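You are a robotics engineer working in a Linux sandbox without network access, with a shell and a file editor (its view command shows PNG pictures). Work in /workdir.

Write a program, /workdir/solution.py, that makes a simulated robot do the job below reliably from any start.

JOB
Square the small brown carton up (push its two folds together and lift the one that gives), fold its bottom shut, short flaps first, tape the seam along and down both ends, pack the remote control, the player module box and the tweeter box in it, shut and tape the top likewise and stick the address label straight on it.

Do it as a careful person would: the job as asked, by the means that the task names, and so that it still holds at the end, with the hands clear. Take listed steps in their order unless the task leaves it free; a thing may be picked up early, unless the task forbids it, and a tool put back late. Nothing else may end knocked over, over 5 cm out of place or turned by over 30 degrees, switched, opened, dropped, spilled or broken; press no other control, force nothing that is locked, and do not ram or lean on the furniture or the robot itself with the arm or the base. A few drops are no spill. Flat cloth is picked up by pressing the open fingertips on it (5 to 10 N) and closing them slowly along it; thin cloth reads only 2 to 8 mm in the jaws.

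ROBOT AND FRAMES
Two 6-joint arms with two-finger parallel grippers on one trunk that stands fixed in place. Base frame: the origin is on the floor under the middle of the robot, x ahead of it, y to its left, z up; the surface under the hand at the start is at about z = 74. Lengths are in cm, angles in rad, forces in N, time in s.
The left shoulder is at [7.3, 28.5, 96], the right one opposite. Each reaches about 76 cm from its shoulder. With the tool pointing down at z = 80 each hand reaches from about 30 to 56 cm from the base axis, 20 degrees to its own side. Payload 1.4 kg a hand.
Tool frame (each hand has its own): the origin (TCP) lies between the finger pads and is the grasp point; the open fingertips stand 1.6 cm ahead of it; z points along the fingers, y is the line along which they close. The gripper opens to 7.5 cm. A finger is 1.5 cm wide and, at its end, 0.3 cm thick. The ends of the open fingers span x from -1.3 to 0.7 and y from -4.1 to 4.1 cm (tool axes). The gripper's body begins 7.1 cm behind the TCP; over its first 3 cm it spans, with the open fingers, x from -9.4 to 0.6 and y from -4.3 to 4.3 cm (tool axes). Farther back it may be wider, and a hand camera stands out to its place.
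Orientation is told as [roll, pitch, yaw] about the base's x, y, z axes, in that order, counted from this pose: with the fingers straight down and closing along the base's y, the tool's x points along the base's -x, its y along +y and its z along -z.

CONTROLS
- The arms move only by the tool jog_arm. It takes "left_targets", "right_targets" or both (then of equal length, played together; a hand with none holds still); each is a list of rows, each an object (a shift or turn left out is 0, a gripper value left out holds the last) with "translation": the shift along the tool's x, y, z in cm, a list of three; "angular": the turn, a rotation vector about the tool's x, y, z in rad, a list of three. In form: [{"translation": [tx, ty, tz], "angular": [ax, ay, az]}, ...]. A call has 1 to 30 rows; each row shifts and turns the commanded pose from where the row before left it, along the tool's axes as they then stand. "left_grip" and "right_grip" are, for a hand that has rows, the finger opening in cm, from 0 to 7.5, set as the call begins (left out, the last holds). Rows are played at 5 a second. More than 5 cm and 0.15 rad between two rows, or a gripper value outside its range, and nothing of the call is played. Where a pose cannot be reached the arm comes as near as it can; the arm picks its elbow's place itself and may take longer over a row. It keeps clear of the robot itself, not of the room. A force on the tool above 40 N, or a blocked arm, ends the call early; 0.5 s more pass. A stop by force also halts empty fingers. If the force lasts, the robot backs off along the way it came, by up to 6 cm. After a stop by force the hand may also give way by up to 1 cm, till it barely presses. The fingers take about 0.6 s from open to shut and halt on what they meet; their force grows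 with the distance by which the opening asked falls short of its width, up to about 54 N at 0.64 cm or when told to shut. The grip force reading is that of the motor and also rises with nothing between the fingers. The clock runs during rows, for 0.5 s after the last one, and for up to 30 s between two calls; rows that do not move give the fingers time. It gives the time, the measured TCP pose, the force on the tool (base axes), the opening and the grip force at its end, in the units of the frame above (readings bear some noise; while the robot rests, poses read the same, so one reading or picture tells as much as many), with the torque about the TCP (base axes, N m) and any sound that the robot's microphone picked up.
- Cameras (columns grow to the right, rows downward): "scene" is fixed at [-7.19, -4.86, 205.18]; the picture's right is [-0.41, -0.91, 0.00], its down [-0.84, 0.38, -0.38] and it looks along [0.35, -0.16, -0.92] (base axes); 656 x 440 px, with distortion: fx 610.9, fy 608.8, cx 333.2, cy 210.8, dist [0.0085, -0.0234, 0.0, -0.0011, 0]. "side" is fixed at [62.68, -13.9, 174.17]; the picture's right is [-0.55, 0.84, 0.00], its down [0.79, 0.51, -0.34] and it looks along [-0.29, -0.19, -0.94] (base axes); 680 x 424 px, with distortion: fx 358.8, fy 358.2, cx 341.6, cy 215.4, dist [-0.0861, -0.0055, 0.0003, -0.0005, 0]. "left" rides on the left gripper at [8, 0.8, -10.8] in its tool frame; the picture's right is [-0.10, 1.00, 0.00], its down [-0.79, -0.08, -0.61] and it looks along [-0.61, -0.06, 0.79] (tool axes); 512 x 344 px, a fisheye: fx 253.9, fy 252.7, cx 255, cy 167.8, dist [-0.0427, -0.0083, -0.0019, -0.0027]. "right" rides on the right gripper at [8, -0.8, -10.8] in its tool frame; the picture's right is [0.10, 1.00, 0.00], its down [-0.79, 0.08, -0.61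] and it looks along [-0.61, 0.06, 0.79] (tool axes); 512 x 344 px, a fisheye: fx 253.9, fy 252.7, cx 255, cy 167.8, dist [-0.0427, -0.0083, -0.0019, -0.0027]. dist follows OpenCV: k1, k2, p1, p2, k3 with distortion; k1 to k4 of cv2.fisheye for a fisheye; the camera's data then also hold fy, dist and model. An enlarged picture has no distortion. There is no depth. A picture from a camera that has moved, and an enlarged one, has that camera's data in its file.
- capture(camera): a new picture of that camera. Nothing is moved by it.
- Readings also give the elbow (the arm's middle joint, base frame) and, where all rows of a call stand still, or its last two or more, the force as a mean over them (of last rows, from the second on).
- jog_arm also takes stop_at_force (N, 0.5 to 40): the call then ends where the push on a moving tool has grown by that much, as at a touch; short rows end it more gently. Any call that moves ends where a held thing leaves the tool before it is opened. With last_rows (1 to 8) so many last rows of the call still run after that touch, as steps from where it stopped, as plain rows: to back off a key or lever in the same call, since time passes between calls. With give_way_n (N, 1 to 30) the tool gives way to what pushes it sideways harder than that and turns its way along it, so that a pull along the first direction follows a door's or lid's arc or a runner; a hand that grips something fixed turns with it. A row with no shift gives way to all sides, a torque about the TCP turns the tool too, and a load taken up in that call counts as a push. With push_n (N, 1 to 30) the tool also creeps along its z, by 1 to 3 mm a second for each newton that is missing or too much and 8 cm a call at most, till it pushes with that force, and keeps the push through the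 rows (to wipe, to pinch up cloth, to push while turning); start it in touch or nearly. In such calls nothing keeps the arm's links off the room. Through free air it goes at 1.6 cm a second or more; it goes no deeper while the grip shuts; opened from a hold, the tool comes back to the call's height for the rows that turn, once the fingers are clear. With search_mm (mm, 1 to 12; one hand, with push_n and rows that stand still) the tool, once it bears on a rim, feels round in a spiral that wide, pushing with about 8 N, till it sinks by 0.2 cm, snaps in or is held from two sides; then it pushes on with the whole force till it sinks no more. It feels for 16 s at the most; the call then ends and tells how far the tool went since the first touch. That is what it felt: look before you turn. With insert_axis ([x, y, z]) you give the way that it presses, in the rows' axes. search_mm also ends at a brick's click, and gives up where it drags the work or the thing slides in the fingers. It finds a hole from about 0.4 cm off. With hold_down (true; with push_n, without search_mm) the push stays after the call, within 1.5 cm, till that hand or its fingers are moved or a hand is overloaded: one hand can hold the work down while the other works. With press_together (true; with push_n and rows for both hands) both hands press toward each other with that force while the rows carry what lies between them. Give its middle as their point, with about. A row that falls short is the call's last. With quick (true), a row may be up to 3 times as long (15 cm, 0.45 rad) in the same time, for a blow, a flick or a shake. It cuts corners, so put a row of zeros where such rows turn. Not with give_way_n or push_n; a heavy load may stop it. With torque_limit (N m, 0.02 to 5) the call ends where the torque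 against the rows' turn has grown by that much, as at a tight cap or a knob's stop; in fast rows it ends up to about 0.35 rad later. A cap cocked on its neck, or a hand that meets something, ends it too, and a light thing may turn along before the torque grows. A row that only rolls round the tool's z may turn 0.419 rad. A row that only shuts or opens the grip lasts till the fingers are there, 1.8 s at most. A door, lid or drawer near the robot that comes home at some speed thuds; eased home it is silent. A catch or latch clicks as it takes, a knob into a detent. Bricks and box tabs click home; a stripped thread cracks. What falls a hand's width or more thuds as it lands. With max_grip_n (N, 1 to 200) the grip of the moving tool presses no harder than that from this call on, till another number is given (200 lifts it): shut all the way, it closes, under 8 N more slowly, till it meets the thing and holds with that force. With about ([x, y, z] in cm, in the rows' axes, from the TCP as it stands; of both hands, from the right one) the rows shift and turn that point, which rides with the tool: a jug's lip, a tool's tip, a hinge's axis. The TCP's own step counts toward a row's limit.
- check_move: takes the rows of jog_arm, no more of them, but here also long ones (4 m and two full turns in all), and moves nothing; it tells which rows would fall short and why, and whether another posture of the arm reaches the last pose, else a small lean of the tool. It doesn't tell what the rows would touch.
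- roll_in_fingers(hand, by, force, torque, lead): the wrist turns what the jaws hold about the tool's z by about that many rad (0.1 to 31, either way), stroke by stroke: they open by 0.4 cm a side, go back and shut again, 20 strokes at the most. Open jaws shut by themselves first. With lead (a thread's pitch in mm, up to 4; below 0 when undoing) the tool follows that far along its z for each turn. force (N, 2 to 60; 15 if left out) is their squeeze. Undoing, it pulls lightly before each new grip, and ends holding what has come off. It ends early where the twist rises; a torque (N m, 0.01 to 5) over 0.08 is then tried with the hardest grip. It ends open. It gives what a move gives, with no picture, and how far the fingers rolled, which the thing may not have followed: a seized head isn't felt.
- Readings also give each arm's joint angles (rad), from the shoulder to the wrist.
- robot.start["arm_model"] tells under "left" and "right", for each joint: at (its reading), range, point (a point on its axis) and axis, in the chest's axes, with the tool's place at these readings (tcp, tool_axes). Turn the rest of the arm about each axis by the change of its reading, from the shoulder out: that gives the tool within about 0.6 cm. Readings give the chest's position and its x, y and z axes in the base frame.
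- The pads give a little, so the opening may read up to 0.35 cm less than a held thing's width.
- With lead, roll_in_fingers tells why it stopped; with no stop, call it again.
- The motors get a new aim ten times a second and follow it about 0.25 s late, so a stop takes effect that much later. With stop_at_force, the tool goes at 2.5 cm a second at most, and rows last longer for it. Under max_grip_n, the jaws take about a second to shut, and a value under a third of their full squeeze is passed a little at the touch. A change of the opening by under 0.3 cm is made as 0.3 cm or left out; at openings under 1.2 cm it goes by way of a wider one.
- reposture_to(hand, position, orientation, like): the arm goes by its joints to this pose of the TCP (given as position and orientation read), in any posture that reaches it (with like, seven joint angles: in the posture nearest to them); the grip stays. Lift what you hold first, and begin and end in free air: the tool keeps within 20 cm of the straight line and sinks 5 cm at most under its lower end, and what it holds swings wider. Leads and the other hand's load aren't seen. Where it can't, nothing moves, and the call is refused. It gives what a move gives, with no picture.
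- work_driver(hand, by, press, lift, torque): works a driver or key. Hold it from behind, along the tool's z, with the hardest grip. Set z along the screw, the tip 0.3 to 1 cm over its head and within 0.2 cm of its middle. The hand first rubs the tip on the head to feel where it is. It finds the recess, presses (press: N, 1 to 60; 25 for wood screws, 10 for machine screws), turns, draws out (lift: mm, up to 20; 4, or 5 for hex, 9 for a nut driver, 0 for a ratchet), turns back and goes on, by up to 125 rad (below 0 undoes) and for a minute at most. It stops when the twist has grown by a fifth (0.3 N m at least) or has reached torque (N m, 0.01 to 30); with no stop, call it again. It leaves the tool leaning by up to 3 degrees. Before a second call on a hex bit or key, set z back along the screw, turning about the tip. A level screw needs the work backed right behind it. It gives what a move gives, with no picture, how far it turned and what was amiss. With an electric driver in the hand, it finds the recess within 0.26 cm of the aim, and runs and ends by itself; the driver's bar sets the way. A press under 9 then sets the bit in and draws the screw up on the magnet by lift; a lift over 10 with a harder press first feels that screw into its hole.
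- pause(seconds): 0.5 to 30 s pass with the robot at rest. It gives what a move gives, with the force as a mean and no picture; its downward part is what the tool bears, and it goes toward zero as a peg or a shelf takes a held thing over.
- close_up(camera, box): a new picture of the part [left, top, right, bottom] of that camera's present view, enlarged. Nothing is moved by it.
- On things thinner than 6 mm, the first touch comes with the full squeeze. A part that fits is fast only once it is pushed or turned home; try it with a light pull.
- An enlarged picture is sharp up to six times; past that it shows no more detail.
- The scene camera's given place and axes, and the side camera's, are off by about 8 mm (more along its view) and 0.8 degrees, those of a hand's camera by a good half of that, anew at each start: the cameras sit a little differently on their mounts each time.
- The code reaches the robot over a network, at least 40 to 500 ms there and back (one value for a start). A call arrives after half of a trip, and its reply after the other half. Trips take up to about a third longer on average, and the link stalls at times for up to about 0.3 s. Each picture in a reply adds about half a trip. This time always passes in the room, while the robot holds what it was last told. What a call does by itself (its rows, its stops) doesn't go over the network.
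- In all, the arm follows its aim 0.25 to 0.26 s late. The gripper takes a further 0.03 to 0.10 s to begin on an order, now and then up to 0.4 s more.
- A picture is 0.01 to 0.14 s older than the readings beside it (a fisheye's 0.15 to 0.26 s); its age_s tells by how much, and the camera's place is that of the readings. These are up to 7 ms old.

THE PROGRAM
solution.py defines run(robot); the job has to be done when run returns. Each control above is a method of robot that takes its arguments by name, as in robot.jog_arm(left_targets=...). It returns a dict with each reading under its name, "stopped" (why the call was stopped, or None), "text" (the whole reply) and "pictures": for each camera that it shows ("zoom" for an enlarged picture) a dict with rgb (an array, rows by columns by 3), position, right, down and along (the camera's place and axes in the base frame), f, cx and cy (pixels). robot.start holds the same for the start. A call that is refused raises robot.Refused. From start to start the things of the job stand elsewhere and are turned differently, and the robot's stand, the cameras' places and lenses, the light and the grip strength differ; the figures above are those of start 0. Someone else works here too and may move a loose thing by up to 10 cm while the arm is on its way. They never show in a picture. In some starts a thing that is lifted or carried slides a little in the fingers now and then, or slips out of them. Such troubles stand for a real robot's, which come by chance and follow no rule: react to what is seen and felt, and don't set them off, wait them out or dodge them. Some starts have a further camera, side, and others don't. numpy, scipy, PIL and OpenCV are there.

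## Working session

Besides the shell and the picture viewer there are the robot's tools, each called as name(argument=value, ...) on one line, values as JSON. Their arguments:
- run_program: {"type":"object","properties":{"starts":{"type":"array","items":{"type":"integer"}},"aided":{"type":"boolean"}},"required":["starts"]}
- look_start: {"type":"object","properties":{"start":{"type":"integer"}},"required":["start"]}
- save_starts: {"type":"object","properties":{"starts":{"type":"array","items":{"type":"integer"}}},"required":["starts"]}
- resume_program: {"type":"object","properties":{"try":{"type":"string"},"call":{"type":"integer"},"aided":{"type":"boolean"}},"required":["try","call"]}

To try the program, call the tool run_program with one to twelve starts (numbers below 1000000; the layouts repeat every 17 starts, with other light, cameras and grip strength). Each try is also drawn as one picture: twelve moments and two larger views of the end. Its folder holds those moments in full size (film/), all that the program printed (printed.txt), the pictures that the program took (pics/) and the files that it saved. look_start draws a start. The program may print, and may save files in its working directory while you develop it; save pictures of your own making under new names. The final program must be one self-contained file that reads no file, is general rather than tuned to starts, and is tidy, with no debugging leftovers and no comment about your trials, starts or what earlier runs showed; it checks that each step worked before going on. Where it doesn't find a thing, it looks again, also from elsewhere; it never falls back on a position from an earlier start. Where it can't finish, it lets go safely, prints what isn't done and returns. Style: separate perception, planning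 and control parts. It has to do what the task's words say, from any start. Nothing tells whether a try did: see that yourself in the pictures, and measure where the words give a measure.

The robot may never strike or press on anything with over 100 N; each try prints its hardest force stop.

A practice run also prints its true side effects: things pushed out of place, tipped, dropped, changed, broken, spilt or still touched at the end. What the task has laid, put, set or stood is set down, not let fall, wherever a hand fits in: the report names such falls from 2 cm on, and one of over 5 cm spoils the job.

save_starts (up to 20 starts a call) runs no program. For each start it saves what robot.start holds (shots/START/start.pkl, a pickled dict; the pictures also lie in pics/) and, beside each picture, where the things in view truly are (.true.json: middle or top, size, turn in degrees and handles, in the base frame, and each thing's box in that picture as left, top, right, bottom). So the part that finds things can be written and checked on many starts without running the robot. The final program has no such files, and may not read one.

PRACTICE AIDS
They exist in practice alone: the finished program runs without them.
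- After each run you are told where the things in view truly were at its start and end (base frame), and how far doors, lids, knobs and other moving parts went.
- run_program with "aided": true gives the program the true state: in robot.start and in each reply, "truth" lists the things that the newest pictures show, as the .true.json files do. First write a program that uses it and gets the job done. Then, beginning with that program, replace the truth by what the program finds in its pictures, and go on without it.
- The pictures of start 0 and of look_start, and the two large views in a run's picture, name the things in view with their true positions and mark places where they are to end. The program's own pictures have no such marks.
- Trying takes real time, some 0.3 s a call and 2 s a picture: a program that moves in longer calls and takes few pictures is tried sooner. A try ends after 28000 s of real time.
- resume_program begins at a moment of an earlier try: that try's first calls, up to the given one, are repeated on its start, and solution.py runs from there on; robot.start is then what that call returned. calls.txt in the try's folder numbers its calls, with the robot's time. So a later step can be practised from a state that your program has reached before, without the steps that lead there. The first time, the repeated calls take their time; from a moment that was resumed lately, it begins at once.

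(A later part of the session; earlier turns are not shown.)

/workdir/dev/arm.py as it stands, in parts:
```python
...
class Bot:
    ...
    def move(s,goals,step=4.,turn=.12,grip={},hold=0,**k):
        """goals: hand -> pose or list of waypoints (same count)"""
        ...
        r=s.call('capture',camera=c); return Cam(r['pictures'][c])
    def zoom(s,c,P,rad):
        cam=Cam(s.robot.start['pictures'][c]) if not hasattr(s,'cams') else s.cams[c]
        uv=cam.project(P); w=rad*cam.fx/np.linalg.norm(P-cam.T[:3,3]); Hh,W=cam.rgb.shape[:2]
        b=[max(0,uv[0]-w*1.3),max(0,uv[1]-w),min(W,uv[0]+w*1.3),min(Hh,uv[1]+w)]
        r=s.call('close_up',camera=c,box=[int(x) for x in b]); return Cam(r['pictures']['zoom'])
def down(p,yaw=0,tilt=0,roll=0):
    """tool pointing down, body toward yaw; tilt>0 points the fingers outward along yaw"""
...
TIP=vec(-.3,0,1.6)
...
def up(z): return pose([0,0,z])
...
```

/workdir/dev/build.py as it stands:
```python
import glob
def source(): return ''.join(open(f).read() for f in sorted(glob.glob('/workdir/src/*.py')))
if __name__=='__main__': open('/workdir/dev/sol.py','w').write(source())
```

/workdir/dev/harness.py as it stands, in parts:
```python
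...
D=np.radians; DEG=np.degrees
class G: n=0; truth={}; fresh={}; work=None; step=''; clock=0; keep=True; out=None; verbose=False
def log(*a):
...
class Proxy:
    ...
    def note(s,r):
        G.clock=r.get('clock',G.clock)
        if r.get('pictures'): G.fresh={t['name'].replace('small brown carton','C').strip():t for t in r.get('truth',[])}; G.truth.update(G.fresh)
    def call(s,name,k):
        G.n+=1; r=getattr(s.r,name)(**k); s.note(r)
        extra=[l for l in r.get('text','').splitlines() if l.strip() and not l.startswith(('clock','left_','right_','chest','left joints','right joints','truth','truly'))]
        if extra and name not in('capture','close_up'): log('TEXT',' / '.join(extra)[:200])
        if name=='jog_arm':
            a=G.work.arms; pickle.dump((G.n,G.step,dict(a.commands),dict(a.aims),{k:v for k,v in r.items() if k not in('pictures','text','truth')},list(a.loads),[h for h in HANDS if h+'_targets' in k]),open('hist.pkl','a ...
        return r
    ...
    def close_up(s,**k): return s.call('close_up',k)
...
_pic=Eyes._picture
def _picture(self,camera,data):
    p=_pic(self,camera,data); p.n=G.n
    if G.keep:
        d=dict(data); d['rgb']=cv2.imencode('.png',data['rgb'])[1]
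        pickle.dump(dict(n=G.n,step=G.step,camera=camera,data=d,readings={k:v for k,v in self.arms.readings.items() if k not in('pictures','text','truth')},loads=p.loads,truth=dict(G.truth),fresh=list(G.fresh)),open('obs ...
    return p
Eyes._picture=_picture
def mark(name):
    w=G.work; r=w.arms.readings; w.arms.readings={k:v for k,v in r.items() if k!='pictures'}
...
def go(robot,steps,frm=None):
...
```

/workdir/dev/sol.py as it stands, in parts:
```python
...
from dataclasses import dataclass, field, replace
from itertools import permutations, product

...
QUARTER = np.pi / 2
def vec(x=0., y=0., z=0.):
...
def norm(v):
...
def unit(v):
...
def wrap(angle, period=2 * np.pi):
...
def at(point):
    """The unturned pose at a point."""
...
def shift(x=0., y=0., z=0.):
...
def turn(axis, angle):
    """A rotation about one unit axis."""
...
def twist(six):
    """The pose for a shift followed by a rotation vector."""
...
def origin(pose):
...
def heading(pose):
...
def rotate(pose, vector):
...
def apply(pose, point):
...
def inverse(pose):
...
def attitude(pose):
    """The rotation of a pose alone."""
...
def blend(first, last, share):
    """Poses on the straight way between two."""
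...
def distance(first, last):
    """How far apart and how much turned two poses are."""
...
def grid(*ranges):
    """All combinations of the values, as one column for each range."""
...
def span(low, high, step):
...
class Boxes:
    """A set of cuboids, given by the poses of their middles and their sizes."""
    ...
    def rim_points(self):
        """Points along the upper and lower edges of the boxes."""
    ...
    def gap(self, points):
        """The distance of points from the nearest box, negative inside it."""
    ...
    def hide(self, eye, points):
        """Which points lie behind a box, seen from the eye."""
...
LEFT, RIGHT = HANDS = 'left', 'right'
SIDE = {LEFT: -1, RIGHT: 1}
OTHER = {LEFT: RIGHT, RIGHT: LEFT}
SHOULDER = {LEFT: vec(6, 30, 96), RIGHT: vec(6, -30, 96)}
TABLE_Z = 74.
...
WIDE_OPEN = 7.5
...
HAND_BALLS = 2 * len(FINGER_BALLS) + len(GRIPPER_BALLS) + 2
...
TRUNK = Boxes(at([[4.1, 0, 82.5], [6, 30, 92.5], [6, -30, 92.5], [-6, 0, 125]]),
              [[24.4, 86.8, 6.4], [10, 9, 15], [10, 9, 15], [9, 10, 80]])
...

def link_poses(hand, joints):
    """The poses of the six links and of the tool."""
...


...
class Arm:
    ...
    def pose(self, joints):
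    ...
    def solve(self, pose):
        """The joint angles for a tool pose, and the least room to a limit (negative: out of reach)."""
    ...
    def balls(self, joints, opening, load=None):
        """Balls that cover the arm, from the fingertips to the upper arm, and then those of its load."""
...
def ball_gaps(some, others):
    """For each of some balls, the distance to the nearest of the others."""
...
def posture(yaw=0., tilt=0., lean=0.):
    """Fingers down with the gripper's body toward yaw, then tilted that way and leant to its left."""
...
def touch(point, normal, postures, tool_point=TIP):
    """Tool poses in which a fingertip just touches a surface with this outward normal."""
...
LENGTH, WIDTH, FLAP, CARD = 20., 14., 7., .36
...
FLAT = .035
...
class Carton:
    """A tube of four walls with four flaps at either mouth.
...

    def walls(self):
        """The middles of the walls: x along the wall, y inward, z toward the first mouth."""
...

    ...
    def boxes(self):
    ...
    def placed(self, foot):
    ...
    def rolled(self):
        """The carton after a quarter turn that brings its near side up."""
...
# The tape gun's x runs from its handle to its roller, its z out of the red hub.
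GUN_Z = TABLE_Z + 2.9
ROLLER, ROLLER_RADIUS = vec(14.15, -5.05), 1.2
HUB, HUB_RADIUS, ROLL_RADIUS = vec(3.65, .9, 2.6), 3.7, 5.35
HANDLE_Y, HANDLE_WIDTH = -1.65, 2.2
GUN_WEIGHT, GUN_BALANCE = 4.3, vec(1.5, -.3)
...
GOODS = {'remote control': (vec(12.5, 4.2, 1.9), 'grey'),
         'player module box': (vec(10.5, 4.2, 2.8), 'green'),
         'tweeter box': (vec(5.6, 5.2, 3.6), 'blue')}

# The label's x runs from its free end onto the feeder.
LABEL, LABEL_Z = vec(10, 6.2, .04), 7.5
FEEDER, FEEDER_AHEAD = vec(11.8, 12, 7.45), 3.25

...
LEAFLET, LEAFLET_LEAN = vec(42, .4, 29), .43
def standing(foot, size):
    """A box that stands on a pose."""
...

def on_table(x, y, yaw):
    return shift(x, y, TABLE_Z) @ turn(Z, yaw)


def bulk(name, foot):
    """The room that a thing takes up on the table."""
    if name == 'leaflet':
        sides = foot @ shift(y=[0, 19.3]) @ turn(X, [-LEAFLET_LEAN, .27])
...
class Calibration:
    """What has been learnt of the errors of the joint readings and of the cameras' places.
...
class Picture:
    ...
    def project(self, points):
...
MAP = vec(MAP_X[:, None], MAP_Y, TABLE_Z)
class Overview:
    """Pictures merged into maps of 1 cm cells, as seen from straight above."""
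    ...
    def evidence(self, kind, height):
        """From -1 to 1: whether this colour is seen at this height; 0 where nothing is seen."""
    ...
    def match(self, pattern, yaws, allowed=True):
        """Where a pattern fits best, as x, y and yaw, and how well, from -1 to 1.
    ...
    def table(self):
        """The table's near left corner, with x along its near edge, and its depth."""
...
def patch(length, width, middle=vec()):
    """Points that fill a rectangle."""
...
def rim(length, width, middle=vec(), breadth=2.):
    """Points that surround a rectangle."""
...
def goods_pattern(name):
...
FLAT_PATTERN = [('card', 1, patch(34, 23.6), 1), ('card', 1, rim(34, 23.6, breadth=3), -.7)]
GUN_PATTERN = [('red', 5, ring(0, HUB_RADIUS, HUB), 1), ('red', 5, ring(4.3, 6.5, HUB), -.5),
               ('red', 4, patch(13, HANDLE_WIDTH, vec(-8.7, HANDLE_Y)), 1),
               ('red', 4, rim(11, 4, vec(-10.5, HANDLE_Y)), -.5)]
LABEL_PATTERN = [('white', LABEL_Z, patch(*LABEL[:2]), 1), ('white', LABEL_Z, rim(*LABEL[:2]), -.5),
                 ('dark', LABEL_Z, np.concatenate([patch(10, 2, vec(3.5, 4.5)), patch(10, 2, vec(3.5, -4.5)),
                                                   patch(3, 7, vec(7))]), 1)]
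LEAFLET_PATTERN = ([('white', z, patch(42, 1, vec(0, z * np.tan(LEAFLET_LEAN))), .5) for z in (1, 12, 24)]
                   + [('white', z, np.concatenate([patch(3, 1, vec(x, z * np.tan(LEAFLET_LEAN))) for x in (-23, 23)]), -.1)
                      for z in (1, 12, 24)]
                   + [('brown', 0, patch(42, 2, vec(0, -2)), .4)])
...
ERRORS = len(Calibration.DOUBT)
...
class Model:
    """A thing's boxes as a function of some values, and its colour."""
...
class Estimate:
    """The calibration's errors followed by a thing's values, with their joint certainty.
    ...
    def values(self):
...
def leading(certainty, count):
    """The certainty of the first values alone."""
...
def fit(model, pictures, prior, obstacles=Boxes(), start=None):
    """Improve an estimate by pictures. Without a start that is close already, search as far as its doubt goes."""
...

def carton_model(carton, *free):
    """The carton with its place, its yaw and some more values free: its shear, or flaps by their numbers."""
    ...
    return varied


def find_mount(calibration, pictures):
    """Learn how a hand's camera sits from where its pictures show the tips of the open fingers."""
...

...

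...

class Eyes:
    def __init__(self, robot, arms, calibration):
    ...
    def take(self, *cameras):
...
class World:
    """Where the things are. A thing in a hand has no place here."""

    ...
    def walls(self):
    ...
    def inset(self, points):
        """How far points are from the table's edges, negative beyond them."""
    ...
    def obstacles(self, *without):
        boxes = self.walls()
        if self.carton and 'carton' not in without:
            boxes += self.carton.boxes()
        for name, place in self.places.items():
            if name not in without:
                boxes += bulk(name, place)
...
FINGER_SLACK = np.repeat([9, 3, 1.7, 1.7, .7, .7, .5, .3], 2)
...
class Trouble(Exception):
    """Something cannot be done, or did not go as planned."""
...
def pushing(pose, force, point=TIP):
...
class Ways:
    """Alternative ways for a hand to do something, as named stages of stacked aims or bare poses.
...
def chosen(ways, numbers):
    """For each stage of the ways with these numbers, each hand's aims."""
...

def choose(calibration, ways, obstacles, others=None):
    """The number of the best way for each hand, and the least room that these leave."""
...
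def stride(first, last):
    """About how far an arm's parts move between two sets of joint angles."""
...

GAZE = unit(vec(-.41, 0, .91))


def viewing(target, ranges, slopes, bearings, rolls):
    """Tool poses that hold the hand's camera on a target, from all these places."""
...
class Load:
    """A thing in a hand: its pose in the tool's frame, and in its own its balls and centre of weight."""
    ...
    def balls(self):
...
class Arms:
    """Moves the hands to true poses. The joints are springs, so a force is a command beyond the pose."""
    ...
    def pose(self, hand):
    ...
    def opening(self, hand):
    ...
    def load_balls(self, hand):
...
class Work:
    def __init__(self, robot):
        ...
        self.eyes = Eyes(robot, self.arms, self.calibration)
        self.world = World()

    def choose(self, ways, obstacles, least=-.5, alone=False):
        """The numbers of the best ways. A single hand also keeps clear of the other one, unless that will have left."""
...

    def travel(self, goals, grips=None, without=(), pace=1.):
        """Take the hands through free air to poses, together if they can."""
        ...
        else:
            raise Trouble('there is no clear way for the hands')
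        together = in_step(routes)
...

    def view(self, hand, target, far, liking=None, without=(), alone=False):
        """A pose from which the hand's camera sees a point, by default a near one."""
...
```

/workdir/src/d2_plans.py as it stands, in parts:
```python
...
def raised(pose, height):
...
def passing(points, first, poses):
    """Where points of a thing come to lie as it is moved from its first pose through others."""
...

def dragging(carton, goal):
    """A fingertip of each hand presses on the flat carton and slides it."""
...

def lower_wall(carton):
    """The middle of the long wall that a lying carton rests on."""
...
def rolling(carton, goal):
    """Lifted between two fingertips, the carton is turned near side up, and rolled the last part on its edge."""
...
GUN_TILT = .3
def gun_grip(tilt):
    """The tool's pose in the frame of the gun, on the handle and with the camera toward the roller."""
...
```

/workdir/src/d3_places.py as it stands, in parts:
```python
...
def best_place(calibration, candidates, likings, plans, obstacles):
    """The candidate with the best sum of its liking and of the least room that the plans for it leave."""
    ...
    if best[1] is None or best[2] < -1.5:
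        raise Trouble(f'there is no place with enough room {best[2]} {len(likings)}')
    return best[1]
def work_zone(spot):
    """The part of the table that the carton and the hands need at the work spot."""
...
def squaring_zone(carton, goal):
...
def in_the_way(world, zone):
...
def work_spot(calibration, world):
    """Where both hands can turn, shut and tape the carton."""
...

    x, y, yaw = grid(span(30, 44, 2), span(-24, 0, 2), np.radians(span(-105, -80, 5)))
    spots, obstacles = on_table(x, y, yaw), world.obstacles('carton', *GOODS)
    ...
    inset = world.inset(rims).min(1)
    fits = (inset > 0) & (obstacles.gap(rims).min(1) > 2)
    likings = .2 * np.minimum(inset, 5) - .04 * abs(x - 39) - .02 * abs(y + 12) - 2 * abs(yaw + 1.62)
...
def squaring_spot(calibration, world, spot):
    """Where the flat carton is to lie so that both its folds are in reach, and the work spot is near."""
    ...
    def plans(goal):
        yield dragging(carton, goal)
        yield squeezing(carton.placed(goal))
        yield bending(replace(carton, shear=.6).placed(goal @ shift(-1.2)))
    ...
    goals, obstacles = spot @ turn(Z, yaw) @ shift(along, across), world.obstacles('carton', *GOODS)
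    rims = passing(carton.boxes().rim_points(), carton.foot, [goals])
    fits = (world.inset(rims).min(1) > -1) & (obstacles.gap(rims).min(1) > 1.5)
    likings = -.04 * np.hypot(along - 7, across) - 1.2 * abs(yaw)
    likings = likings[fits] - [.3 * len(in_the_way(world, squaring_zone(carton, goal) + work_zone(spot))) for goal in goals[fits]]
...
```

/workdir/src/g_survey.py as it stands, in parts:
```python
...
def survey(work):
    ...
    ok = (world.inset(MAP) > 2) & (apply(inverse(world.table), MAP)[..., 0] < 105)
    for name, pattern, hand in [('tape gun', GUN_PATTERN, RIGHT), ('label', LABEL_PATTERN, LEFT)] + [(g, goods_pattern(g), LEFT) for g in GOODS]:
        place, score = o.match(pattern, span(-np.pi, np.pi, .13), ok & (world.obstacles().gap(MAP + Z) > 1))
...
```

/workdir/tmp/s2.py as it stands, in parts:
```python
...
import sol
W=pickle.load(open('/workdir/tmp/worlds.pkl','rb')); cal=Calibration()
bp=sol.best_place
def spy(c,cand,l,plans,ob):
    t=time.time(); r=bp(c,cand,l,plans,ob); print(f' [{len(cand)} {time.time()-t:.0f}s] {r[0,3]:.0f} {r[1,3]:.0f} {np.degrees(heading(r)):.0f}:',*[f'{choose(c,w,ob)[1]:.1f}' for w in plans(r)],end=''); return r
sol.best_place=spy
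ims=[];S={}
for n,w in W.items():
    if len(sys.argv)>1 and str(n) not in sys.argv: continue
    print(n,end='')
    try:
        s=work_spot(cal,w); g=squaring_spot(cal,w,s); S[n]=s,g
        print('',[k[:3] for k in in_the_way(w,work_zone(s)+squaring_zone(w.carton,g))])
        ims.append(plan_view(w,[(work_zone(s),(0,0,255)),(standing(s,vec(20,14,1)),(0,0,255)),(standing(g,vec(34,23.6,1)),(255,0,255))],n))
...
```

View /workdir/tmp/a.png

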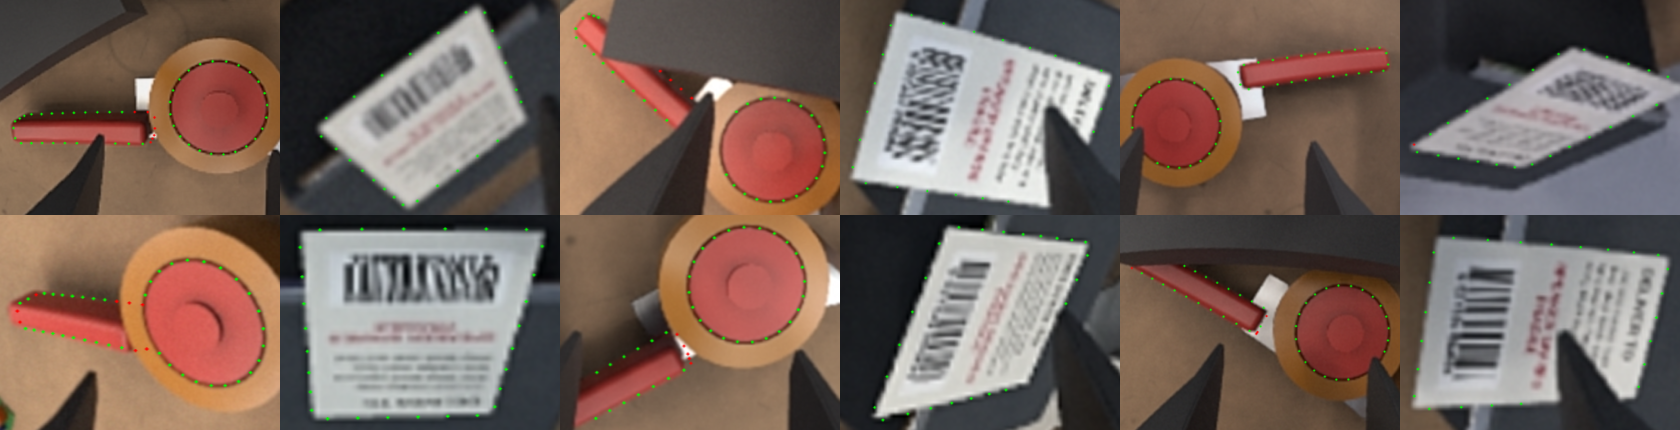

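```bash
cd /workdir && python3 - <<'E'
import sys; sys.path.insert(0,'/workdir/dev'); from ed import *
sub('b_','HUB, HUB_RADIUS, ROLL_RADIUS = vec(3.65, .9, 2.6), 3.7, 5.35','HUB, HUB_RADIUS = vec(3.7, .82, 2.25), 3.6')
sub('b_','HANDLE_Y, HANDLE_WIDTH = -1.65, 2.2','HANDLE_Y, HANDLE_WIDTH = -1.95, 2.2')
sub('b_','GUN_Z = TABLE_Z + 2.9','GUN_LYING = shift(z=2.9)')
sub('b_','''def on_table(x, y, yaw):
    return shift(x, y, TABLE_Z) @ turn(Z, yaw)
''','''def on_table(x, y, yaw):
    return shift(x, y, TABLE_Z) @ turn(Z, yaw)


def planar(pose):
    return pose[0, 3], pose[1, 3], heading(pose)
''')
sub('d3'," {best[2]} {len(likings)}')","')"); sub('d3',"Trouble(f'there","Trouble('there")
sub('d3',"span(30, 44, 2)","span(28, 44, 2)"); sub('d3',"obstacles.gap(rims).min(1) > 2)","obstacles.gap(rims).min(1) > 1)")
sub('d3',"        yield dragging(carton, goal)\n","")
cut('d3',"    rims = passing(carton.boxes().rim_points(), carton.foot, [goals])","    likings = -.04",'''    rims = np.array([passing(carton.boxes().rim_points(), carton.foot, blend(carton.foot, goal, [1, .67, .33])) for goal in goals])
    fits = (world.inset(rims).min(1) > -3) & (obstacles.gap(rims).min(1) > 1)
''')
cut('d2','def dragging(','def lower_wall','''def dragging(carton, goal, hands=HANDS):
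    """A fingertip of each hand presses on the flat carton and slides it. One alone cannot turn it."""
    feet = blend(carton.foot, goal, [0, .33, .67, 1])
    along, across, tilt, lean = grid([0, 5, 9, 13], [-8, 0, 8], span(0, .75, .25), [0, .35])
    liking = -abs(along - 10 * (len(hands) - 1)) / 6 - abs(across) / 14 - tilt - lean
    ways = {}
    for hand in hands:
        postures = posture(bearing(hand, origin(goal)), tilt, SIDE[hand] * lean)
        poses = [touch(apply(foot, vec(SIDE[hand] * along, across, 1)), Z, postures) for foot in feet]
        ways[hand] = Ways(0, liking, ready=[raised(poses[0], 6)], press=[poses[0]],
                          drag=[pushing(pose, -6 * Z) for pose in poses], leave=[poses[-1], raised(poses[-1], 5)])
    return ways


''')
sub('b_','def link_poses(','''def bearing(hand, point):
    """The direction of a point from a shoulder."""
    return np.arctan2(*(point - SHOULDER[hand])[1::-1])


def link_poses(''')
E
cat >> src/d2_plans.py <<'E'


# =============================================================================
# Planning: what the hands do to the other things
# =============================================================================

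def taking_gun(place):
    """The right hand lifts the gun by its handle."""
    tilt = GUN_TILT + span(-.1, .1, .1)
    grips = place @ GUN_LYING @ gun_grip(tilt)
    return {RIGHT: Ways(5, -5 * abs(tilt - GUN_TILT), ready=[raised(grips, 7)], lower=[grips], lift=[raised(grips, 8)])}


def shifting_gun(place, goal):
    """The right hand slides and turns the gun on the table by the knob on its hub."""
    yaw, tilt = grid(span(-3, 3, .4), [0, .15, .3])
    feet = blend(place, goal, span(0, 1, .2))
    poses = [foot @ GUN_LYING @ touch(HUB, Z, posture(yaw, tilt)) for foot in feet]
    swept = passing(bulk('tape gun', place).rim_points() * [1, 1, 0] + TABLE_Z * Z, place, feet[1:])
    return {RIGHT: Ways(5, -3 * tilt, swept=swept, ready=[raised(poses[0], 6)], lower=[poses[0], pushing(poses[0], -3 * Z)],
                        slide=[pushing(pose, -Z) for pose in poses], leave=[raised(poses[-1], 5)])}


def goods_grip(name, flip=0., tilt=0.):
    """The tool's pose, in the frame of a thing's foot, that holds it across its width."""
    return touch(max(GOODS[name][0][2] - 2, .3) * Z, Z, posture(flip, tilt), TIP * [0, 1, 1])


def grasping(hand, name, place):
    """The hand takes a thing from straight above."""
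    grips = place @ goods_grip(name, symmetries(name))
    return {hand: Ways(min(GOODS[name][0][1] + 2.4, WIDE_OPEN), 0, slack=np.minimum(FINGER_SLACK, 2) + .5,
                       ready=[raised(grips, 7)], lower=[grips], lift=[raised(grips, 6)])}


def carrying(hand, name, place, goal):
    """The hand takes a thing, tilted if need be, and sets it down elsewhere."""
    flip, tilt, end = grid(symmetries(name), span(-.2, .8, .2), [0, np.pi])
    grips, drops = place @ goods_grip(name, flip, tilt), goal @ goods_grip(name, flip + end, tilt)
    return {hand: Ways(min(GOODS[name][0][1] + 2.4, WIDE_OPEN), -abs(tilt), slack=np.minimum(FINGER_SLACK, 2) + .5,
                       ready=[raised(grips, 7)], lower=[grips], lift=[raised(grips, 5)],
                       arrive=[raised(drops, 5)], set_down=[pushing(drops, -Z)], leave=[raised(drops, 6)])}


# Where each thing's foot goes in the carton, in the order of packing.
BERTHS = {'tweeter box': vec(0, -2.9, 0), 'player module box': vec(0, 2.7, 0), 'remote control': vec(0, 2.7, 2.8)}


def stowing(hand, name, carton):
    """The hand lowers a thing into the open carton. It only just fits, lengthwise, so its sloping side goes nearer the wall."""
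    flip = np.array([0, np.pi])
    berth = carton.foot @ at(BERTHS[name] + 2 * CARD * Z) @ turn(Z, flip) @ shift(1) @ goods_grip(name)
    above = raised(berth, 18.5 - BERTHS[name][2])
    return {hand: Ways(GOODS[name][0][1], 0, ready=[above], lower=[berth, pushing(berth, -2 * Z)], leave=[above])}


def label_grip(slope, roll):
    """The tool's pose, in the label's frame, with the jaws above and below its free end."""
    return shift(-4.6) @ posture(0, QUARTER - slope) @ turn(Z, roll)


def peeling(hand, place):
    """The hand pinches the label's free end and draws it off the feeder."""
    slope, roll = grid([.35, .45, .55], [-QUARTER, QUARTER])

    def grip(back=0., up=0.):
        return place @ shift(-back, 0, LABEL_Z + .6 + up) @ label_grip(slope, roll)

    return {hand: Ways(3, -5 * abs(slope - .45), ready=[grip(5, 1)], reach=[grip()], peel=[grip(8), grip(9, 3)])}


def labelling(hand, carton, end, half):
    """One hand lays the label along one half of the lid, from this end, and the other one dabs it down."""
    label = carton.top @ shift(y=3.4 * half) @ turn(Z, np.pi * (end > 0))
    slope, roll = grid([.4, .5, .6], [-QUARTER, QUARTER])
    lay = label @ shift(z=1 + 1.6 * np.sin(slope)) @ label_grip(slope, roll)
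    away = lay @ shift(z=-5)
    yaw, tilt, lean = grid(span(-1.2, 1.2, .4), [0, .3, .6], span(-.6, .6, .3))
    dab = touch(apply(label, 2 * X), Z, posture(bearing(OTHER[hand], origin(label)) + yaw, tilt, lean))
    return {hand: Ways(0, -5 * abs(slope - .5), ready=[raised(lay, 5)], lay=[lay], press=[lay] * 2, free=[away], leave=[raised(away, 3)]),
            OTHER[hand]: Ways(0, -abs(yaw) / 2 - tilt - abs(lean), ready=[raised(dab, 11)], lay=[raised(dab, 4)],
                              press=[dab, pushing(dab, -5 * Z)], free=[pushing(dab, -5 * Z)], leave=[raised(dab, 4)])}
E
cat >> src/d3_places.py <<'E'


def siding(calibration, world, name, zone):
    """A hand that can move a thing out of a zone, to where it can be taken from straight above, and that place."""
    place, size = world.places[name], GOODS[name][0]

    def plans(choice):
        yield grasping(choice[0], name, choice[1])
        yield carrying(choice[0], name, place, choice[1])

    goals, obstacles = on_table(*grid(span(24, 60, 3), span(-48, 36, 3), span(0, 2.6, .52))), world.obstacles(name)
    rims = apply(goals[:, None], patch(*size[:2])[::5] + Z)
    room = np.minimum(np.minimum(obstacles.gap(rims), world.inset(rims) - 1), zone.gap(rims) + 1.5).min(1)
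    goals, room = goals[room > 2], room[room > 2]
    likings = np.concatenate([.5 * np.minimum(room, 5) - .02 * distance(place, goals)[0]
                              - .05 * abs(norm((origin(goals) - SHOULDER[hand])[:, :2]) - 40) for hand in HANDS])
    return best_place(calibration, list(product(HANDS, goals)), likings, plans, obstacles)


def gun_stand(calibration, world, zone):
    """Where the gun can lie, near its place, so that the hand can take it the way that taping needs."""
    place = world.places['tape gun']

    def plans(goal):
        yield taking_gun(goal)
        yield shifting_gun(place, goal)

    x, y, yaw = grid(span(-8, 16, 4), span(-16, 4, 4), span(-2, 2, .25))
    goals = shift(x, y) @ place @ at(HUB) @ turn(Z, yaw) @ at(-HUB)
    rims, obstacles = passing(bulk('tape gun', place).rim_points(), place, [goals]), world.obstacles('tape gun')
    fits = np.minimum((obstacles + zone + TRUNK).gap(rims), world.inset(rims)).min(1) > 1
    likings = -.04 * np.hypot(x, y) - .4 * abs(yaw) - .5 * (np.hypot(x, y) + abs(yaw) > 0)
    return best_place(calibration, goals[fits], likings[fits], plans, obstacles)
E
cat > src/c5_things.py <<'E'


# =============================================================================
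# Perception: recognising the things
# =============================================================================

def gun_shape(pose):
    """The red parts of the gun: its hub and its handle."""
    hub = Boxes(pose @ at(HUB) @ turn(Z, np.arange(6) * np.pi / 6), [[2 * HUB_RADIUS, 1.93, .1]] * 6)
    return hub + Boxes(pose @ shift(-8.95, HANDLE_Y, -.55), [12.9, 2.1, 2.8])


# For each thing: its pattern, its colour, and its boxes of that colour as a function of its place.
LOOKS = {'leaflet': (LEAFLET_PATTERN, 'white', lambda foot: standing(foot @ turn(X, -LEAFLET_LEAN), LEAFLET)),
         'tape gun': (GUN_PATTERN, 'red', lambda foot: gun_shape(foot @ GUN_LYING)),
         'label': (LABEL_PATTERN, 'white', lambda foot: standing(foot @ shift(z=LABEL_Z), LABEL)),
         **{name: (goods_pattern(name), colour, partial(standing, size=size)) for name, (size, colour) in GOODS.items()}}
ALL_YAWS = np.arange(48) * np.pi / 24


def find_table(world, pictures):
    """Find the table with the walls along it, and roughly the leaflet that stands at its back."""
    world.table, world.depth = Overview(pictures).table()
    along, deep, _ = np.moveaxis(apply(inverse(world.table), MAP), -1, 0)
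    place, score = Overview(pictures).match(LEAFLET_PATTERN, heading(world.table) + span(-.25, .25, .05),
                                            (deep > 25) & (deep < 56) & (along > 20))
    if score > .15:
        world.places['leaflet'] = on_table(*place)
        world.table, world.depth = Overview(pictures, bulk('leaflet', world.places['leaflet'])).table()


def find_clutter(world, pictures):
    """Boxes over whatever else lies on the table."""
    obstacles = world.obstacles()
    odd = (Overview(pictures, obstacles).evidence('brown', 1) < -.4) & (world.inset(MAP) > 4) & ((obstacles + TRUNK).gap(MAP) > 8)
    cells = [(MAP[rows, columns][0, 0], MAP[rows, columns][-1, -1])
             for rows, columns in ndimage.find_objects(ndimage.label(ndimage.binary_opening(odd, np.ones((2, 2))))[0])]
    return Boxes([at((low + high) / 2 + 2 * Z) for low, high in cells], [high - low + [2, 2, 4] for low, high in cells])


def search(world, name, pictures):
    """Where on the table a thing is likeliest, or None."""
    obstacles = world.obstacles(name)
    free = (world.inset(MAP) > 1) & (obstacles.gap(MAP + Z) > 1)
    if name != 'carton':
        pattern, yaws = LOOKS[name][0], ALL_YAWS
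    elif world.carton.shear < .2:
        pattern, yaws = FLAT_PATTERN, heading(world.table) + span(-1.2, 1.2, .05)
    else:
        height = round(world.carton.height)
        pattern = [('card', height, patch(LENGTH, WIDTH), 1), ('card', height, rim(LENGTH + 8, WIDTH + 12), -.5)]
        yaws = world.carton.yaw + span(-.4, .4, .2)
    place, score = Overview(pictures, obstacles).match(pattern, yaws, free)
    return on_table(*place) if score > .2 else None


def recognise(world, name, guess, pictures, calibration, doubt=1.3):
    """Fit a thing's outline near a guessed place, and note where it is. Tells whether it was there."""
    if name == 'carton':
        carton, estimate = fit_carton(world, world.carton.placed(guess), pictures, calibration, doubt)
        if estimate.support > .4:
            world.carton = carton
        return estimate.support > .4
    _, colour, shape = LOOKS[name]
    estimate = fit(Model(lambda *place: shape(on_table(*place)), colour), pictures,
                   Estimate.guess(calibration, planar(guess), [doubt, doubt, doubt / 9]), world.obstacles(name))
    if estimate.support > .35:
        world.places[name] = on_table(*estimate.values)
    return estimate.support > .35


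def fit_carton(world, carton, pictures, calibration, doubt=1.3):
    """The carton as the pictures show it, near what is expected, and the estimate of its place, shear and flaps."""
    def varied(x, y, yaw, shear, *flaps):
        return replace(carton, x=x, y=y, yaw=yaw, shear=shear, flaps=flaps)

    flat = carton.shear < .1
    doubts = [doubt, doubt, doubt / 14, .005 if flat else .02 if carton.upright else .1]
    doubts += [.003 if flat else .03 + .12 * abs(np.sin(2 * angle)) for angle in carton.flaps]
    prior = Estimate.guess(calibration, [*planar(carton.foot), carton.shear, *carton.flaps], doubts)
    estimate = fit(Model(lambda *values: varied(*values).boxes(), 'card', 0 if flat else .3), pictures, prior, world.obstacles('carton'))
    return varied(*estimate.values), estimate


def calibrate(world, calibration, pictures):
    """Learn the errors of arms and cameras from many views of the flat carton. Tells whether enough of them agree."""
    model = Model(lambda x, y, yaw: Carton(x, y, yaw, shear=FLAT).boxes(), 'card')
    obstacles, agreeing = world.obstacles('carton'), []
    prior = estimate = Estimate.guess(calibration, planar(world.carton.foot), [2, 2, .1])
    for picture in pictures:
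        better = fit(model, [picture], estimate, obstacles)
        if better.support > .4:
            estimate = better
            agreeing.append(picture)
    if any(sum(picture.camera == hand for picture in agreeing) < .7 * sum(picture.camera == hand for picture in pictures) for hand in HANDS):
        return False
    estimate = fit(model, agreeing, prior, obstacles, estimate.mean)
    calibration.errors, calibration.certainty = estimate.mean[:ERRORS], leading(estimate.certainty, ERRORS)
    world.carton = Carton(*estimate.values, shear=FLAT)
    return True


def fit_held(shape, colour, tool, held, doubt, pictures, calibration, obstacles):
    """The pose of a thing in the tool's frame, which may have slid from what is expected, or None if it is not seen."""
    estimate = fit(Model(lambda *slip: shape(tool @ twist(np.array(slip)) @ held), colour), pictures,
                   Estimate.guess(calibration, np.zeros(6), doubt), obstacles)
    return twist(estimate.values) @ held if estimate.support > .35 else None
E
cat > src/g_job.py <<'E'


# =============================================================================
# The job: finding the things and calibrating the arms
# =============================================================================

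def survey(work):
    world, eyes, arms, calibration = work.world, work.eyes, work.arms, work.calibration
    find_table(world, list(eyes.first.values()))
    world.carton = Carton(0, 0, 0, shear=FLAT).placed(world.table @ shift(52, 20))
    work.seek('carton', list(eyes.first.values()), first=True)
    target, pictures = origin(world.carton.foot), []
    for hand in HANDS * 5:
        earlier = np.array([picture.joints[hand] for picture in pictures] + [arms.joints(hand)])

        def novelty(joints):
            return 2 * np.minimum(norm((joints[:, None] - earlier) * [1, 1, 1, 1.5, 1.5, .7]).min(1), 1.5)

        work.travel({hand: work.view(hand, target, 32, novelty)}, {hand: WIDE_OPEN})
        pictures += eyes.take(hand)
    around = work.look_around()
    for hand in HANDS:
        find_mount(calibration, [picture for picture in pictures + around if picture.camera == hand])
    if not calibrate(world, calibration, eyes.zoom(target, 26) + pictures):
        raise Trouble('the views of the carton do not agree')
    pictures = around + pictures[-4:]
    for picture in pictures:
        picture.place(calibration)
    find_table(world, pictures + list(eyes.first.values()))
    if 'leaflet' in world.places:
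        recognise(world, 'leaflet', world.places['leaflet'], around, calibration)
    for name in ('tape gun', 'label', *BERTHS):
        work.seek(name, pictures, first=True)
    world.clutter = find_clutter(world, pictures)


# =============================================================================
# The job: squaring the carton up and turning it
# =============================================================================

def pick_up(work, hand, name, plan):
    """Take a thing by a plan, whose stages are returned."""
    arms, (size, _) = work.arms, GOODS[name]
    stages = work.approach(name, plan)
    arms.move(stages['lower'], .5)
    arms.grip({hand: 0}, 12)
    held = inverse(arms.pose(hand)) @ work.world.places[name]
    arms.loads[hand] = Load(held, np.array([[x, 0, size[2] / 2, 2.4] for x in (2 - size[0] / 2, 0, size[0] / 2 - 2)]), .8)
    arms.move(stages['lift'], .5)
    if abs(arms.opening(hand) - size[1]) > .8:
        raise Trouble(f'the {name} is not in the hand')
    work.world.held.add(name)
    return stages


def set_aside(work, name, zone):
    arms, world = work.arms, work.world
    hand, goal = siding(work.calibration, world, name, zone)
    stages = pick_up(work, hand, name, lambda place: carrying(hand, name, place, goal))
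    work.travel({hand: stages['arrive'][hand][0].pose})
    arms.move(stages['set_down'], .4)
    work.release(hand, name, goal, min(arms.opening(hand) + 2, WIDE_OPEN))
    arms.move(stages['leave'])


def make_room(work):
    """Choose where to work, move aside the goods that lie there, and slide the flat carton into reach."""
    arms, world = work.arms, work.world
    work.spot = work_spot(work.calibration, world)
    goal = squaring_spot(work.calibration, world, work.spot)
    zone = squaring_zone(world.carton, goal) + work_zone(work.spot)
    for _ in range(8):
        crowding = in_the_way(world, zone)
        apart, turned = distance(world.carton.foot, goal)
        if crowding:
            set_aside(work, min(crowding, key=lambda name: norm(origin(world.places[name]) - SHOULDER[LEFT])), zone)
            continue
        if apart < 2.5 and turned < .12:
            return
        halfway = at(origin(blend(world.carton.foot, goal, .6))) @ attitude(world.carton.foot)
        stages = work.approach('carton', lambda carton: dragging(carton, goal), lambda carton: dragging(carton, halfway, [RIGHT]))
        for name in GOODS:
            work.glance(name)
        if not in_the_way(world, zone):
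            work.play(stages, press=.4, drag=.4, leave=.6)
            work.look('carton')
    raise Trouble('the flat carton does not come to its place')


def square_up(work):
    world = work.world
    for _ in range(6):
        if abs(world.carton.shear - QUARTER) < .1:
            return
        if world.carton.shear < .3:
            stages = work.approach('carton', squeezing)
            work.play(stages, lower=.5, pinch=.25, squeeze=.25, lift=.25, leave=.4)
            work.judge(*(replace(world.carton, shear=shear).placed(lower_wall(world.carton) @ shift(WIDTH / 2 * np.cos(shear)))
                         for shear in (.6, FLAT)))
        else:
            stages = work.approach('carton', bending)
            work.play(stages, lower=.5, push=.35, clear=.8, bend=.35, leave=.35)
            work.judge(replace(world.carton, shear=QUARTER).placed(lower_wall(world.carton)), world.carton)
    raise Trouble('the carton does not stay square')


def roll(work, goal):
    """Turn the carton by a quarter, its near side going up."""
    stages = work.approach('carton', lambda carton: rolling(carton, goal))
    work.play(stages, pinch=.3, swing=.55, lower=.25, leave=.4)
    before = work.world.carton
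    if work.judge(before.rolled().placed(goal), before.placed(goal)):
        raise Trouble('the carton did not turn over')
E
python3 - <<'E'
import sys,os; sys.path.insert(0,'/workdir/dev'); from ed import *
os.remove('/workdir/src/g_survey.py')
sub('a_','from itertools import','from functools import partial\nfrom itertools import')
sub('b_','''# The label's x runs''','''

def symmetries(name):
    """The turns after which a thing can be held just as well."""
    length, width, _ = GOODS[name][0]
    return np.arange(0, 4, 1 if length < width + 1 else 2) * QUARTER


# The label's x runs''')
sub('b_',"'blue')}\n\n\n\ndef","'blue')}\n\n\ndef")
cut('c3','def carton_model(','def find_mount','')
cut('c4','    def zoom(','    def _picture','''    def zoom(self, point, radius):
        """Enlarged pictures of what the fixed cameras see around a point."""
        pictures = []
        for camera in self.fixed:
            whole = self.first[camera]
            half = radius * whole.focal / norm(point - origin(whole.pose))
            box = np.clip(whole.project(point) + [-half, half], 0, whole.valid.shape[::-1]).astype(int)
            if np.min(box[1] - box[0]) >= 20:
                pictures.append(self._picture(camera, self.robot.close_up(camera=camera, box=box.ravel().tolist())['pictures']['zoom']))
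        return pictures

    def watch(self, point, radius):
        """Pictures of a point from the hands' cameras that face it, and from the fixed ones."""
        facing = [hand for hand in HANDS if unit(apply(inverse(self.arms.pose(hand)), point) - Calibration.LENS) @ GAZE > .55]
        return self.take(*facing) + self.zoom(point, radius)

''')
cut('d1','GAZE = ','def viewing','')
sub('c4','class Eyes:','GAZE = unit(vec(-.41, 0, .91))\n\n\nclass Eyes:')
cut('c4','    """Where the things are.','    def walls','''    """Where the things were last seen, and which of them are in a hand."""

    def __init__(self):
        self.table = self.depth = self.carton = None
        self.places, self.held, self.clutter = {}, set(), Boxes()

    def place(self, name):
        return self.carton.foot if name == 'carton' else self.places[name]

''')
sub('c4',"boxes = self.walls()\n","boxes = self.walls() + self.clutter\n")
sub('c4',"if name not in without:","if name not in without and name not in self.held:")
cut('f_','    def choose(','    def travel','''    def choose(self, ways, *without):
        """The numbers of the best ways, and their room. A single hand also keeps clear of the other one."""
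        others = None if len(ways) == 2 else self.arms.balls(OTHER[next(iter(ways))])
        return choose(self.calibration, ways, self.world.obstacles(*without), others)

    def approach(self, name, *plans, busy=False):
        """Take the hands to where the first good plan for a thing begins, and see that the thing is still there.

        Returns the plan's stages. A hand that has no part in it makes way, unless it is busy.
        """
        def made(plan):
            return plan(self.world.carton if name == 'carton' else self.world.places[name])

        for _ in range(3):
            rated = []
            for plan in plans:
                ways = made(plan)
                rated.append((*(self.choose(ways, name) if busy else choose(self.calibration, ways, self.world.obstacles(name))), plan))
                if rated[-1][1] > 1:
                    break
            numbers, room, plan = max(rated, key=lambda rating: rating[1])
            if room < -1.5:
                raise Trouble(f'the hands have no room at the {name}')
            ways, before = made(plan), self.world.place(name)
            self.go_to(ways, numbers, busy)
            self.look(name, stay=busy)
            apart, turned = distance(before, self.world.place(name))
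            if apart < 2.5 and turned < .25:
                stages = chosen(made(plan), numbers)
                if apart + 10 * turned > .7:
                    self.arms.move(stages['ready'])
                return stages
        raise Trouble(f'the {name} does not stay in its place')

    def go_to(self, ways, numbers, busy=False):
        """Take the hands to the first poses of these ways."""
        goals = {hand: ways[hand].poses[number, 0] for hand, number in numbers.items()}
        if len(ways) == 1 and not busy:
            (hand, number), = numbers.items()
            arm = self.calibration.arm(hand)
            needed = arm.balls(arm.solve(ways[hand].poses[number])[0], WIDE_OPEN).reshape(-1, 4)
            if ball_gaps(self.arms.balls(OTHER[hand]), needed).min() < 7:
                goals[OTHER[hand]] = self.view(OTHER[hand], origin(goals[hand]), 38, others=needed + [0, 0, 0, 5])
        self.travel(goals, {hand: ways[hand].opening for hand in ways if hand not in self.arms.loads})

    def play(self, stages, **paces):
        for name, pace in paces.items():
            self.arms.move(stages[name], pace)

    def release(self, hand, name, place, opening):
        self.arms.loads.pop(hand, None)
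        self.arms.grip({hand: opening})
        self.world.places[name] = place
        self.world.held.discard(name)

''')
cut('f_','    def view(',None,'''    def view(self, hand, target, far, liking=lambda joints: 0, others=None):
        """A pose from which the hand's camera sees a point, clear of other balls or else of the other arm."""
        poses = viewing(target, far * span(.9, 1.2, .15), span(.6, 1.5, .15), bearing(hand, target) + span(-1.4, 1.4, .35),
                        span(-1, 1, .5))
        joints = self.calibration.arm(hand).solve(poses)[0]
        eyes, screens = apply(poses, Calibration.LENS), self.world.obstacles('carton') + TRUNK
        hidden = np.mean([screens.hide(target + vec(aside, 0, 8), eyes) for aside in (-5, 0, 5)], 0)
        ways = Ways(WIDE_OPEN, liking(joints) - stride(joints, self.arms.joints(hand)) / 80 - 6 * hidden,
                    load=self.arms.load_balls(hand), slack=np.full(HAND_BALLS, -2.), look=[poses])
        others = self.arms.balls(OTHER[hand]) if others is None else others
        return poses[choose(self.calibration, {hand: ways}, self.world.obstacles(), others)[0][hand]]

    def look_around(self, targets=None, far=38):
        """Pictures from all cameras, with those of the hands on a point each, by default on either side of the table."""
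        targets = targets or {LEFT: apply(self.world.table, vec(20, 22)), RIGHT: apply(self.world.table, vec(88, 22))}
        left, arm = self.view(LEFT, targets[LEFT], far, others=np.array([[30, -50, 105, 22.]])), self.calibration.arm(LEFT)
        right = self.view(RIGHT, targets[RIGHT], far, others=arm.balls(arm.solve(left)[0], WIDE_OPEN))
        self.travel({LEFT: left, RIGHT: right})
        return self.eyes.take(*HANDS, *self.eyes.fixed)

    def watch(self, name):
        middle = origin(self.world.carton.middle if name == 'carton' else self.world.places[name])
        return self.eyes.watch(middle, 25 if name == 'carton' else 20)

    def sight(self, name, pictures, first=False):
        """Find a thing in pictures: where it was or, failing that, anywhere on the table."""
        if not first and recognise(self.world, name, self.world.place(name), pictures, self.calibration):
            return True
        guess = search(self.world, name, pictures)
        return guess is not None and recognise(self.world, name, guess, pictures, self.calibration, 2)

    def glance(self, name):
        return self.sight(name, self.watch(name))

    def look(self, name, stay=False):
        """See where a thing is now. Unless the hands have to stay, they look from elsewhere if need be."""
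        if not self.glance(name) and not stay:
            self.seek(name, self.eyes.take(*self.eyes.fixed))

    def seek(self, name, pictures, first=False):
        """Find a thing in these pictures or in further ones from other places."""
        if self.sight(name, pictures, first):
            return
        tries = [] if first else [dict.fromkeys(HANDS, origin(self.world.place(name)))]
        tries += [{hand: apply(self.world.table, vec(52 + SIDE[hand] * aside, deep)) for hand in HANDS}
                  for aside, deep in ((25, 30), (10, 18), (40, 12))]
        if not any(self.sight(name, self.look_around(targets, 32), first) for targets in tries):
            raise Trouble(f'the {name} is nowhere to be seen')

    def judge(self, *outcomes):
        """See which of these states the carton is in, and return its number."""
        pictures = self.eyes.watch(origin(outcomes[0].middle), 25)
        for doubt in (1.5, 3, 3):
            fits = [fit_carton(self.world, outcome, pictures, self.calibration, doubt) for outcome in outcomes]
            best = int(np.argmax([estimate.support for _, estimate in fits]))
            self.world.carton = fits[best][0] if fits[best][1].support > .45 else outcomes[0]
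            if fits[best][1].support > .45:
                return best
            if doubt > 2:
                pictures = self.look_around(dict.fromkeys(HANDS, origin(outcomes[0].middle)))
        raise Trouble('the carton is not as expected')
''')
sub('f_',"        self.world = World()\n","        self.world = World()\n        self.spot = None\n")
E
cat > solution.py <<'E'
import sys; sys.path.insert(0,'/workdir/dev')
from harness import *
def run(robot): go(robot,[('survey',survey),('room',make_room),('square',square_up),('roll',lambda w:roll(w,w.spot))])
E
python3 dev/build.py; grep -n "def tube_state" -A8 dev/arm.py; grep -n "def tube_frame" -A7 dev/arm.py;  grep -n "def angles" -A5 dev/arm.py
```

```text
163:def tube_state(b):
164-    C=tube_frame(b); y=C[:3,1]; yaw=np.arctan2(C[1,0],C[0,0]); v=hdir(yaw+np.pi/2)
165-    return C[:3,3],yaw,np.degrees(np.arctan2(-y[2],y@v))
166-def pinch(c,yaw,gap,f,fz=0,tilt=.3):
167-    F=pose(c,rot(Z*yaw)); u=F[:3,0]
168-    return {h:push(place(F,[s*(10.3+gap),0,0],ori(90,tilt,s*.6)),-s*f*u+fz*Z) for h,s in(('left',-1),('right',1))}
169-def seq(L): return {h:[g[h] for g in L] for h in L[0]}
170-
171-def check(b,goals):
158:def tube_frame(b):
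159-    """centre of the tube; x to the right wall, y to the top flaps, z to the back wall"""
160-    T=b.truth; c=lambda k:np.array(T['C '+k]['centre']); pv=lambda k:np.array(T['C '+k]['pivot'])
161-    u=unit(c('right wall')-c('left wall')); w=-unit(T['C right wall']['axis']); n=unit(np.cross(u,w))
162-    return pose((c('right wall')+c('left wall'))/2,np.column_stack([np.cross(w,n),w,n]))
163-def tube_state(b):
164-    C=tube_frame(b); y=C[:3,1]; yaw=np.arctan2(C[1,0],C[0,0]); v=hdir(yaw+np.pi/2)
165-    return C[:3,3],yaw,np.degrees(np.arctan2(-y[2],y@v))
46:    def angles(s):
47-        nm=lambda k:''.join('K' if w=='back' else w[0].upper() if i==0 else w[0] for i,w in enumerate(k.split()[1:3]))
48-        return ' '.join(f"{nm(k)}={t['now']:.0f}" for k,t in sorted(s.truth.items()) if 'now' in t and k in s.fresh and abs(t['now'])>.6 and 'back wall' not in k)
49-    def q(s,h): return canon(h,s.r[h+'_joint angles'])
50-    def force(s,h): return np.array(s.r[h+'_ft_force'])
51-    def err(s,h):
```

```bash
cd /workdir && python3 - <<'E'
import sys,os; sys.path.insert(0,'/workdir/dev'); from ed import *
H='/workdir/dev/harness.py'
sub(H,"if r.get('pictures'): G.fresh","if r.get('truth'): G.fresh")
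sub(H,"def mark(name):",'''TN={'tape gun':('red tape gun',0,2),'label':('address label',90,1),'remote control':('remote control',90,1),'player module box':('player module box',0,1),'tweeter box':('tweeter box',0,.5)}
def angles():
    nm=lambda k:''.join('K' if w=='back' else w[0].upper() if i==0 else w[0] for i,w in enumerate(k.split()[1:3]))
    return ' '.join(f"{nm(k)}{t['now']:.0f}" for k,t in sorted(G.fresh.items()) if 'now' in t and k.startswith('C ') and abs(t['now'])>2.5 and 'back wall' not in k and 'left wall' not in k and not('wall' in k and abs(t['now']-91)<2))
def tube(T=None):
    T=T or G.truth; c=lambda k:np.array(T['C '+k]['centre'])
    u=unit(c('right wall')-c('left wall')); w=-unit(np.array(T['C right wall']['axis'])); n=unit(np.cross(u,w)); P=at((c('right wall')+c('left wall'))/2); P[:3,:3]=np.column_stack([np.cross(w,n),w,n]); return P
def off(world,name,place=None):
    P=world.place(name) if place is None else place
    if name=='carton' and 'C right wall' in G.truth: T=tube(); c,a,per=origin(T),heading(T),1
    elif name in TN and TN[name][0] in G.truth: t=G.truth[TN[name][0]]; c,a,per=np.array(t['centre']),D(t['yaw']+TN[name][1]),TN[name][2]
    else: return np.zeros(3)
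    return np.r_[(origin(P)-c)[:2],DEG(wrap(heading(P)-a,per*np.pi))]
_rec=sol.recognise; _fc=sol.fit_carton
def _recognise(world,name,guess,pictures,cal,doubt=1.3):
    ok=_rec(world,name,guess,pictures,cal,doubt)
    if name!='carton':
        e=off(world,name) if ok else None
        if not ok or norm(e[:2])>.8 or abs(e[2])>5 or G.verbose: log('see',name[:5],e)
    return ok
def _fit_carton(world,carton,pictures,cal,doubt=1.3):
    c,e=_fc(world,carton,pictures,cal,doubt); o=off(world,'carton',c.foot)
    if G.keep: pickle.dump((G.n,G.step,[getattr(p,'n',0) for p in pictures],carton,doubt,world,cal,c,e.support,o),open('fits.pkl','ab'))
    if e.support<.5 or norm(o[:2])>.6 or abs(o[2])>2.5 or G.verbose: log('fit',''.join(p.camera[:2] for p in pictures),e.support,o,f'sh{DEG(c.shear):.0f}')
    return c,e
sol.recognise=_recognise; sol.fit_carton=_fit_carton
def report(name,hands=HANDS):
    a=G.work.arms; R=attitude(G.work.world.carton.foot)
    if 'C right wall' in G.truth: T=tube(); s=[origin(T)-TABLE_Z*Z,f'y{DEG(heading(T)):.0f} r{DEG(np.arctan2(-T[2,1],T[2,2])):.0f}']
    else: s=[]
    log(name,*s,angles(),*[x for h in hands for x in (h[0],rotate(inverse(R),apply(a.pose(h),TIP)-apply(a.aims[h].pose,TIP)))])
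def _play(self,stages,**paces):
    for name,pace in paces.items():
        self.arms.move(stages[name],pace)
        if name in G.show or 'all' in G.show: report(name,stages[name])
Work.play=_play; G.show=()
def mark(name):''')
sub(H,"open('hist.pkl','ab'))","open('hist.pkl','ab')); pickle.dump((G.n,G.fresh),open('truth.pkl','ab'))")
F='/workdir/dev/fake.py'
sub(F,"    g=runpy",'''    W=pickle.load(open('/workdir/tmp/worlds.pkl','rb'))
    import harness
    def _survey(w): w.world.__dict__.update(W[G.start%17].__dict__)
    harness.survey=sol.survey=_survey; Work.glance=lambda s,n:True; sol.fit_held=lambda sh,c,t,held,*a:held
    def _judge(s,*o,**k): s.world.carton=o[0]; return 0
    Work.judge=_judge; harness.report=lambda *a:0; Eyes.watch=lambda *a:[]; Eyes.take=lambda *a:[]
    _grip=Arms.grip; _ap=Work.approach
    def ap(s,name,*a,**k): G.name=name; return _ap(s,name,*a,**k)
    def grip(s,o,force=200):
        _grip(s,{h:v or (GOODS[G.name][0][1] if G.name in GOODS else 2.2 if G.name=='tape gun' else .2) for h,v in o.items()},force); s.sounds+=['heard: rip','heard: snap']
    Arms.grip=grip; Work.approach=ap
    g=runpy''')
E
python3 dev/fake.py 0 6 15 2 2>&1 | tail -30
```

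```text
-- 0
0 == survey t=0 cpu=1
0 == room t=0 cpu=1
8 FAIL Trouble there is no place with enough room make_room:2045 set_aside:2027 siding:1641 best_place:1565
8 == fail t=15 cpu=4
-- 6
0 == survey t=0 cpu=4
0 == room t=0 cpu=4
0 FAIL Trouble there is no place with enough room make_room:2045 set_aside:2027 siding:1641 best_place:1565
0 == fail t=0 cpu=7
-- 15
0 == survey t=0 cpu=7
0 == room t=0 cpu=7
45 FAIL Trouble the flat carton does not come to its place make_room:2056
45 == fail t=113 cpu=17
-- 2
0 == survey t=0 cpu=17
0 == room t=0 cpu=17
39 FAIL Trouble the flat carton does not come to its place make_room:2056
39 == fail t=73 cpu=24
```

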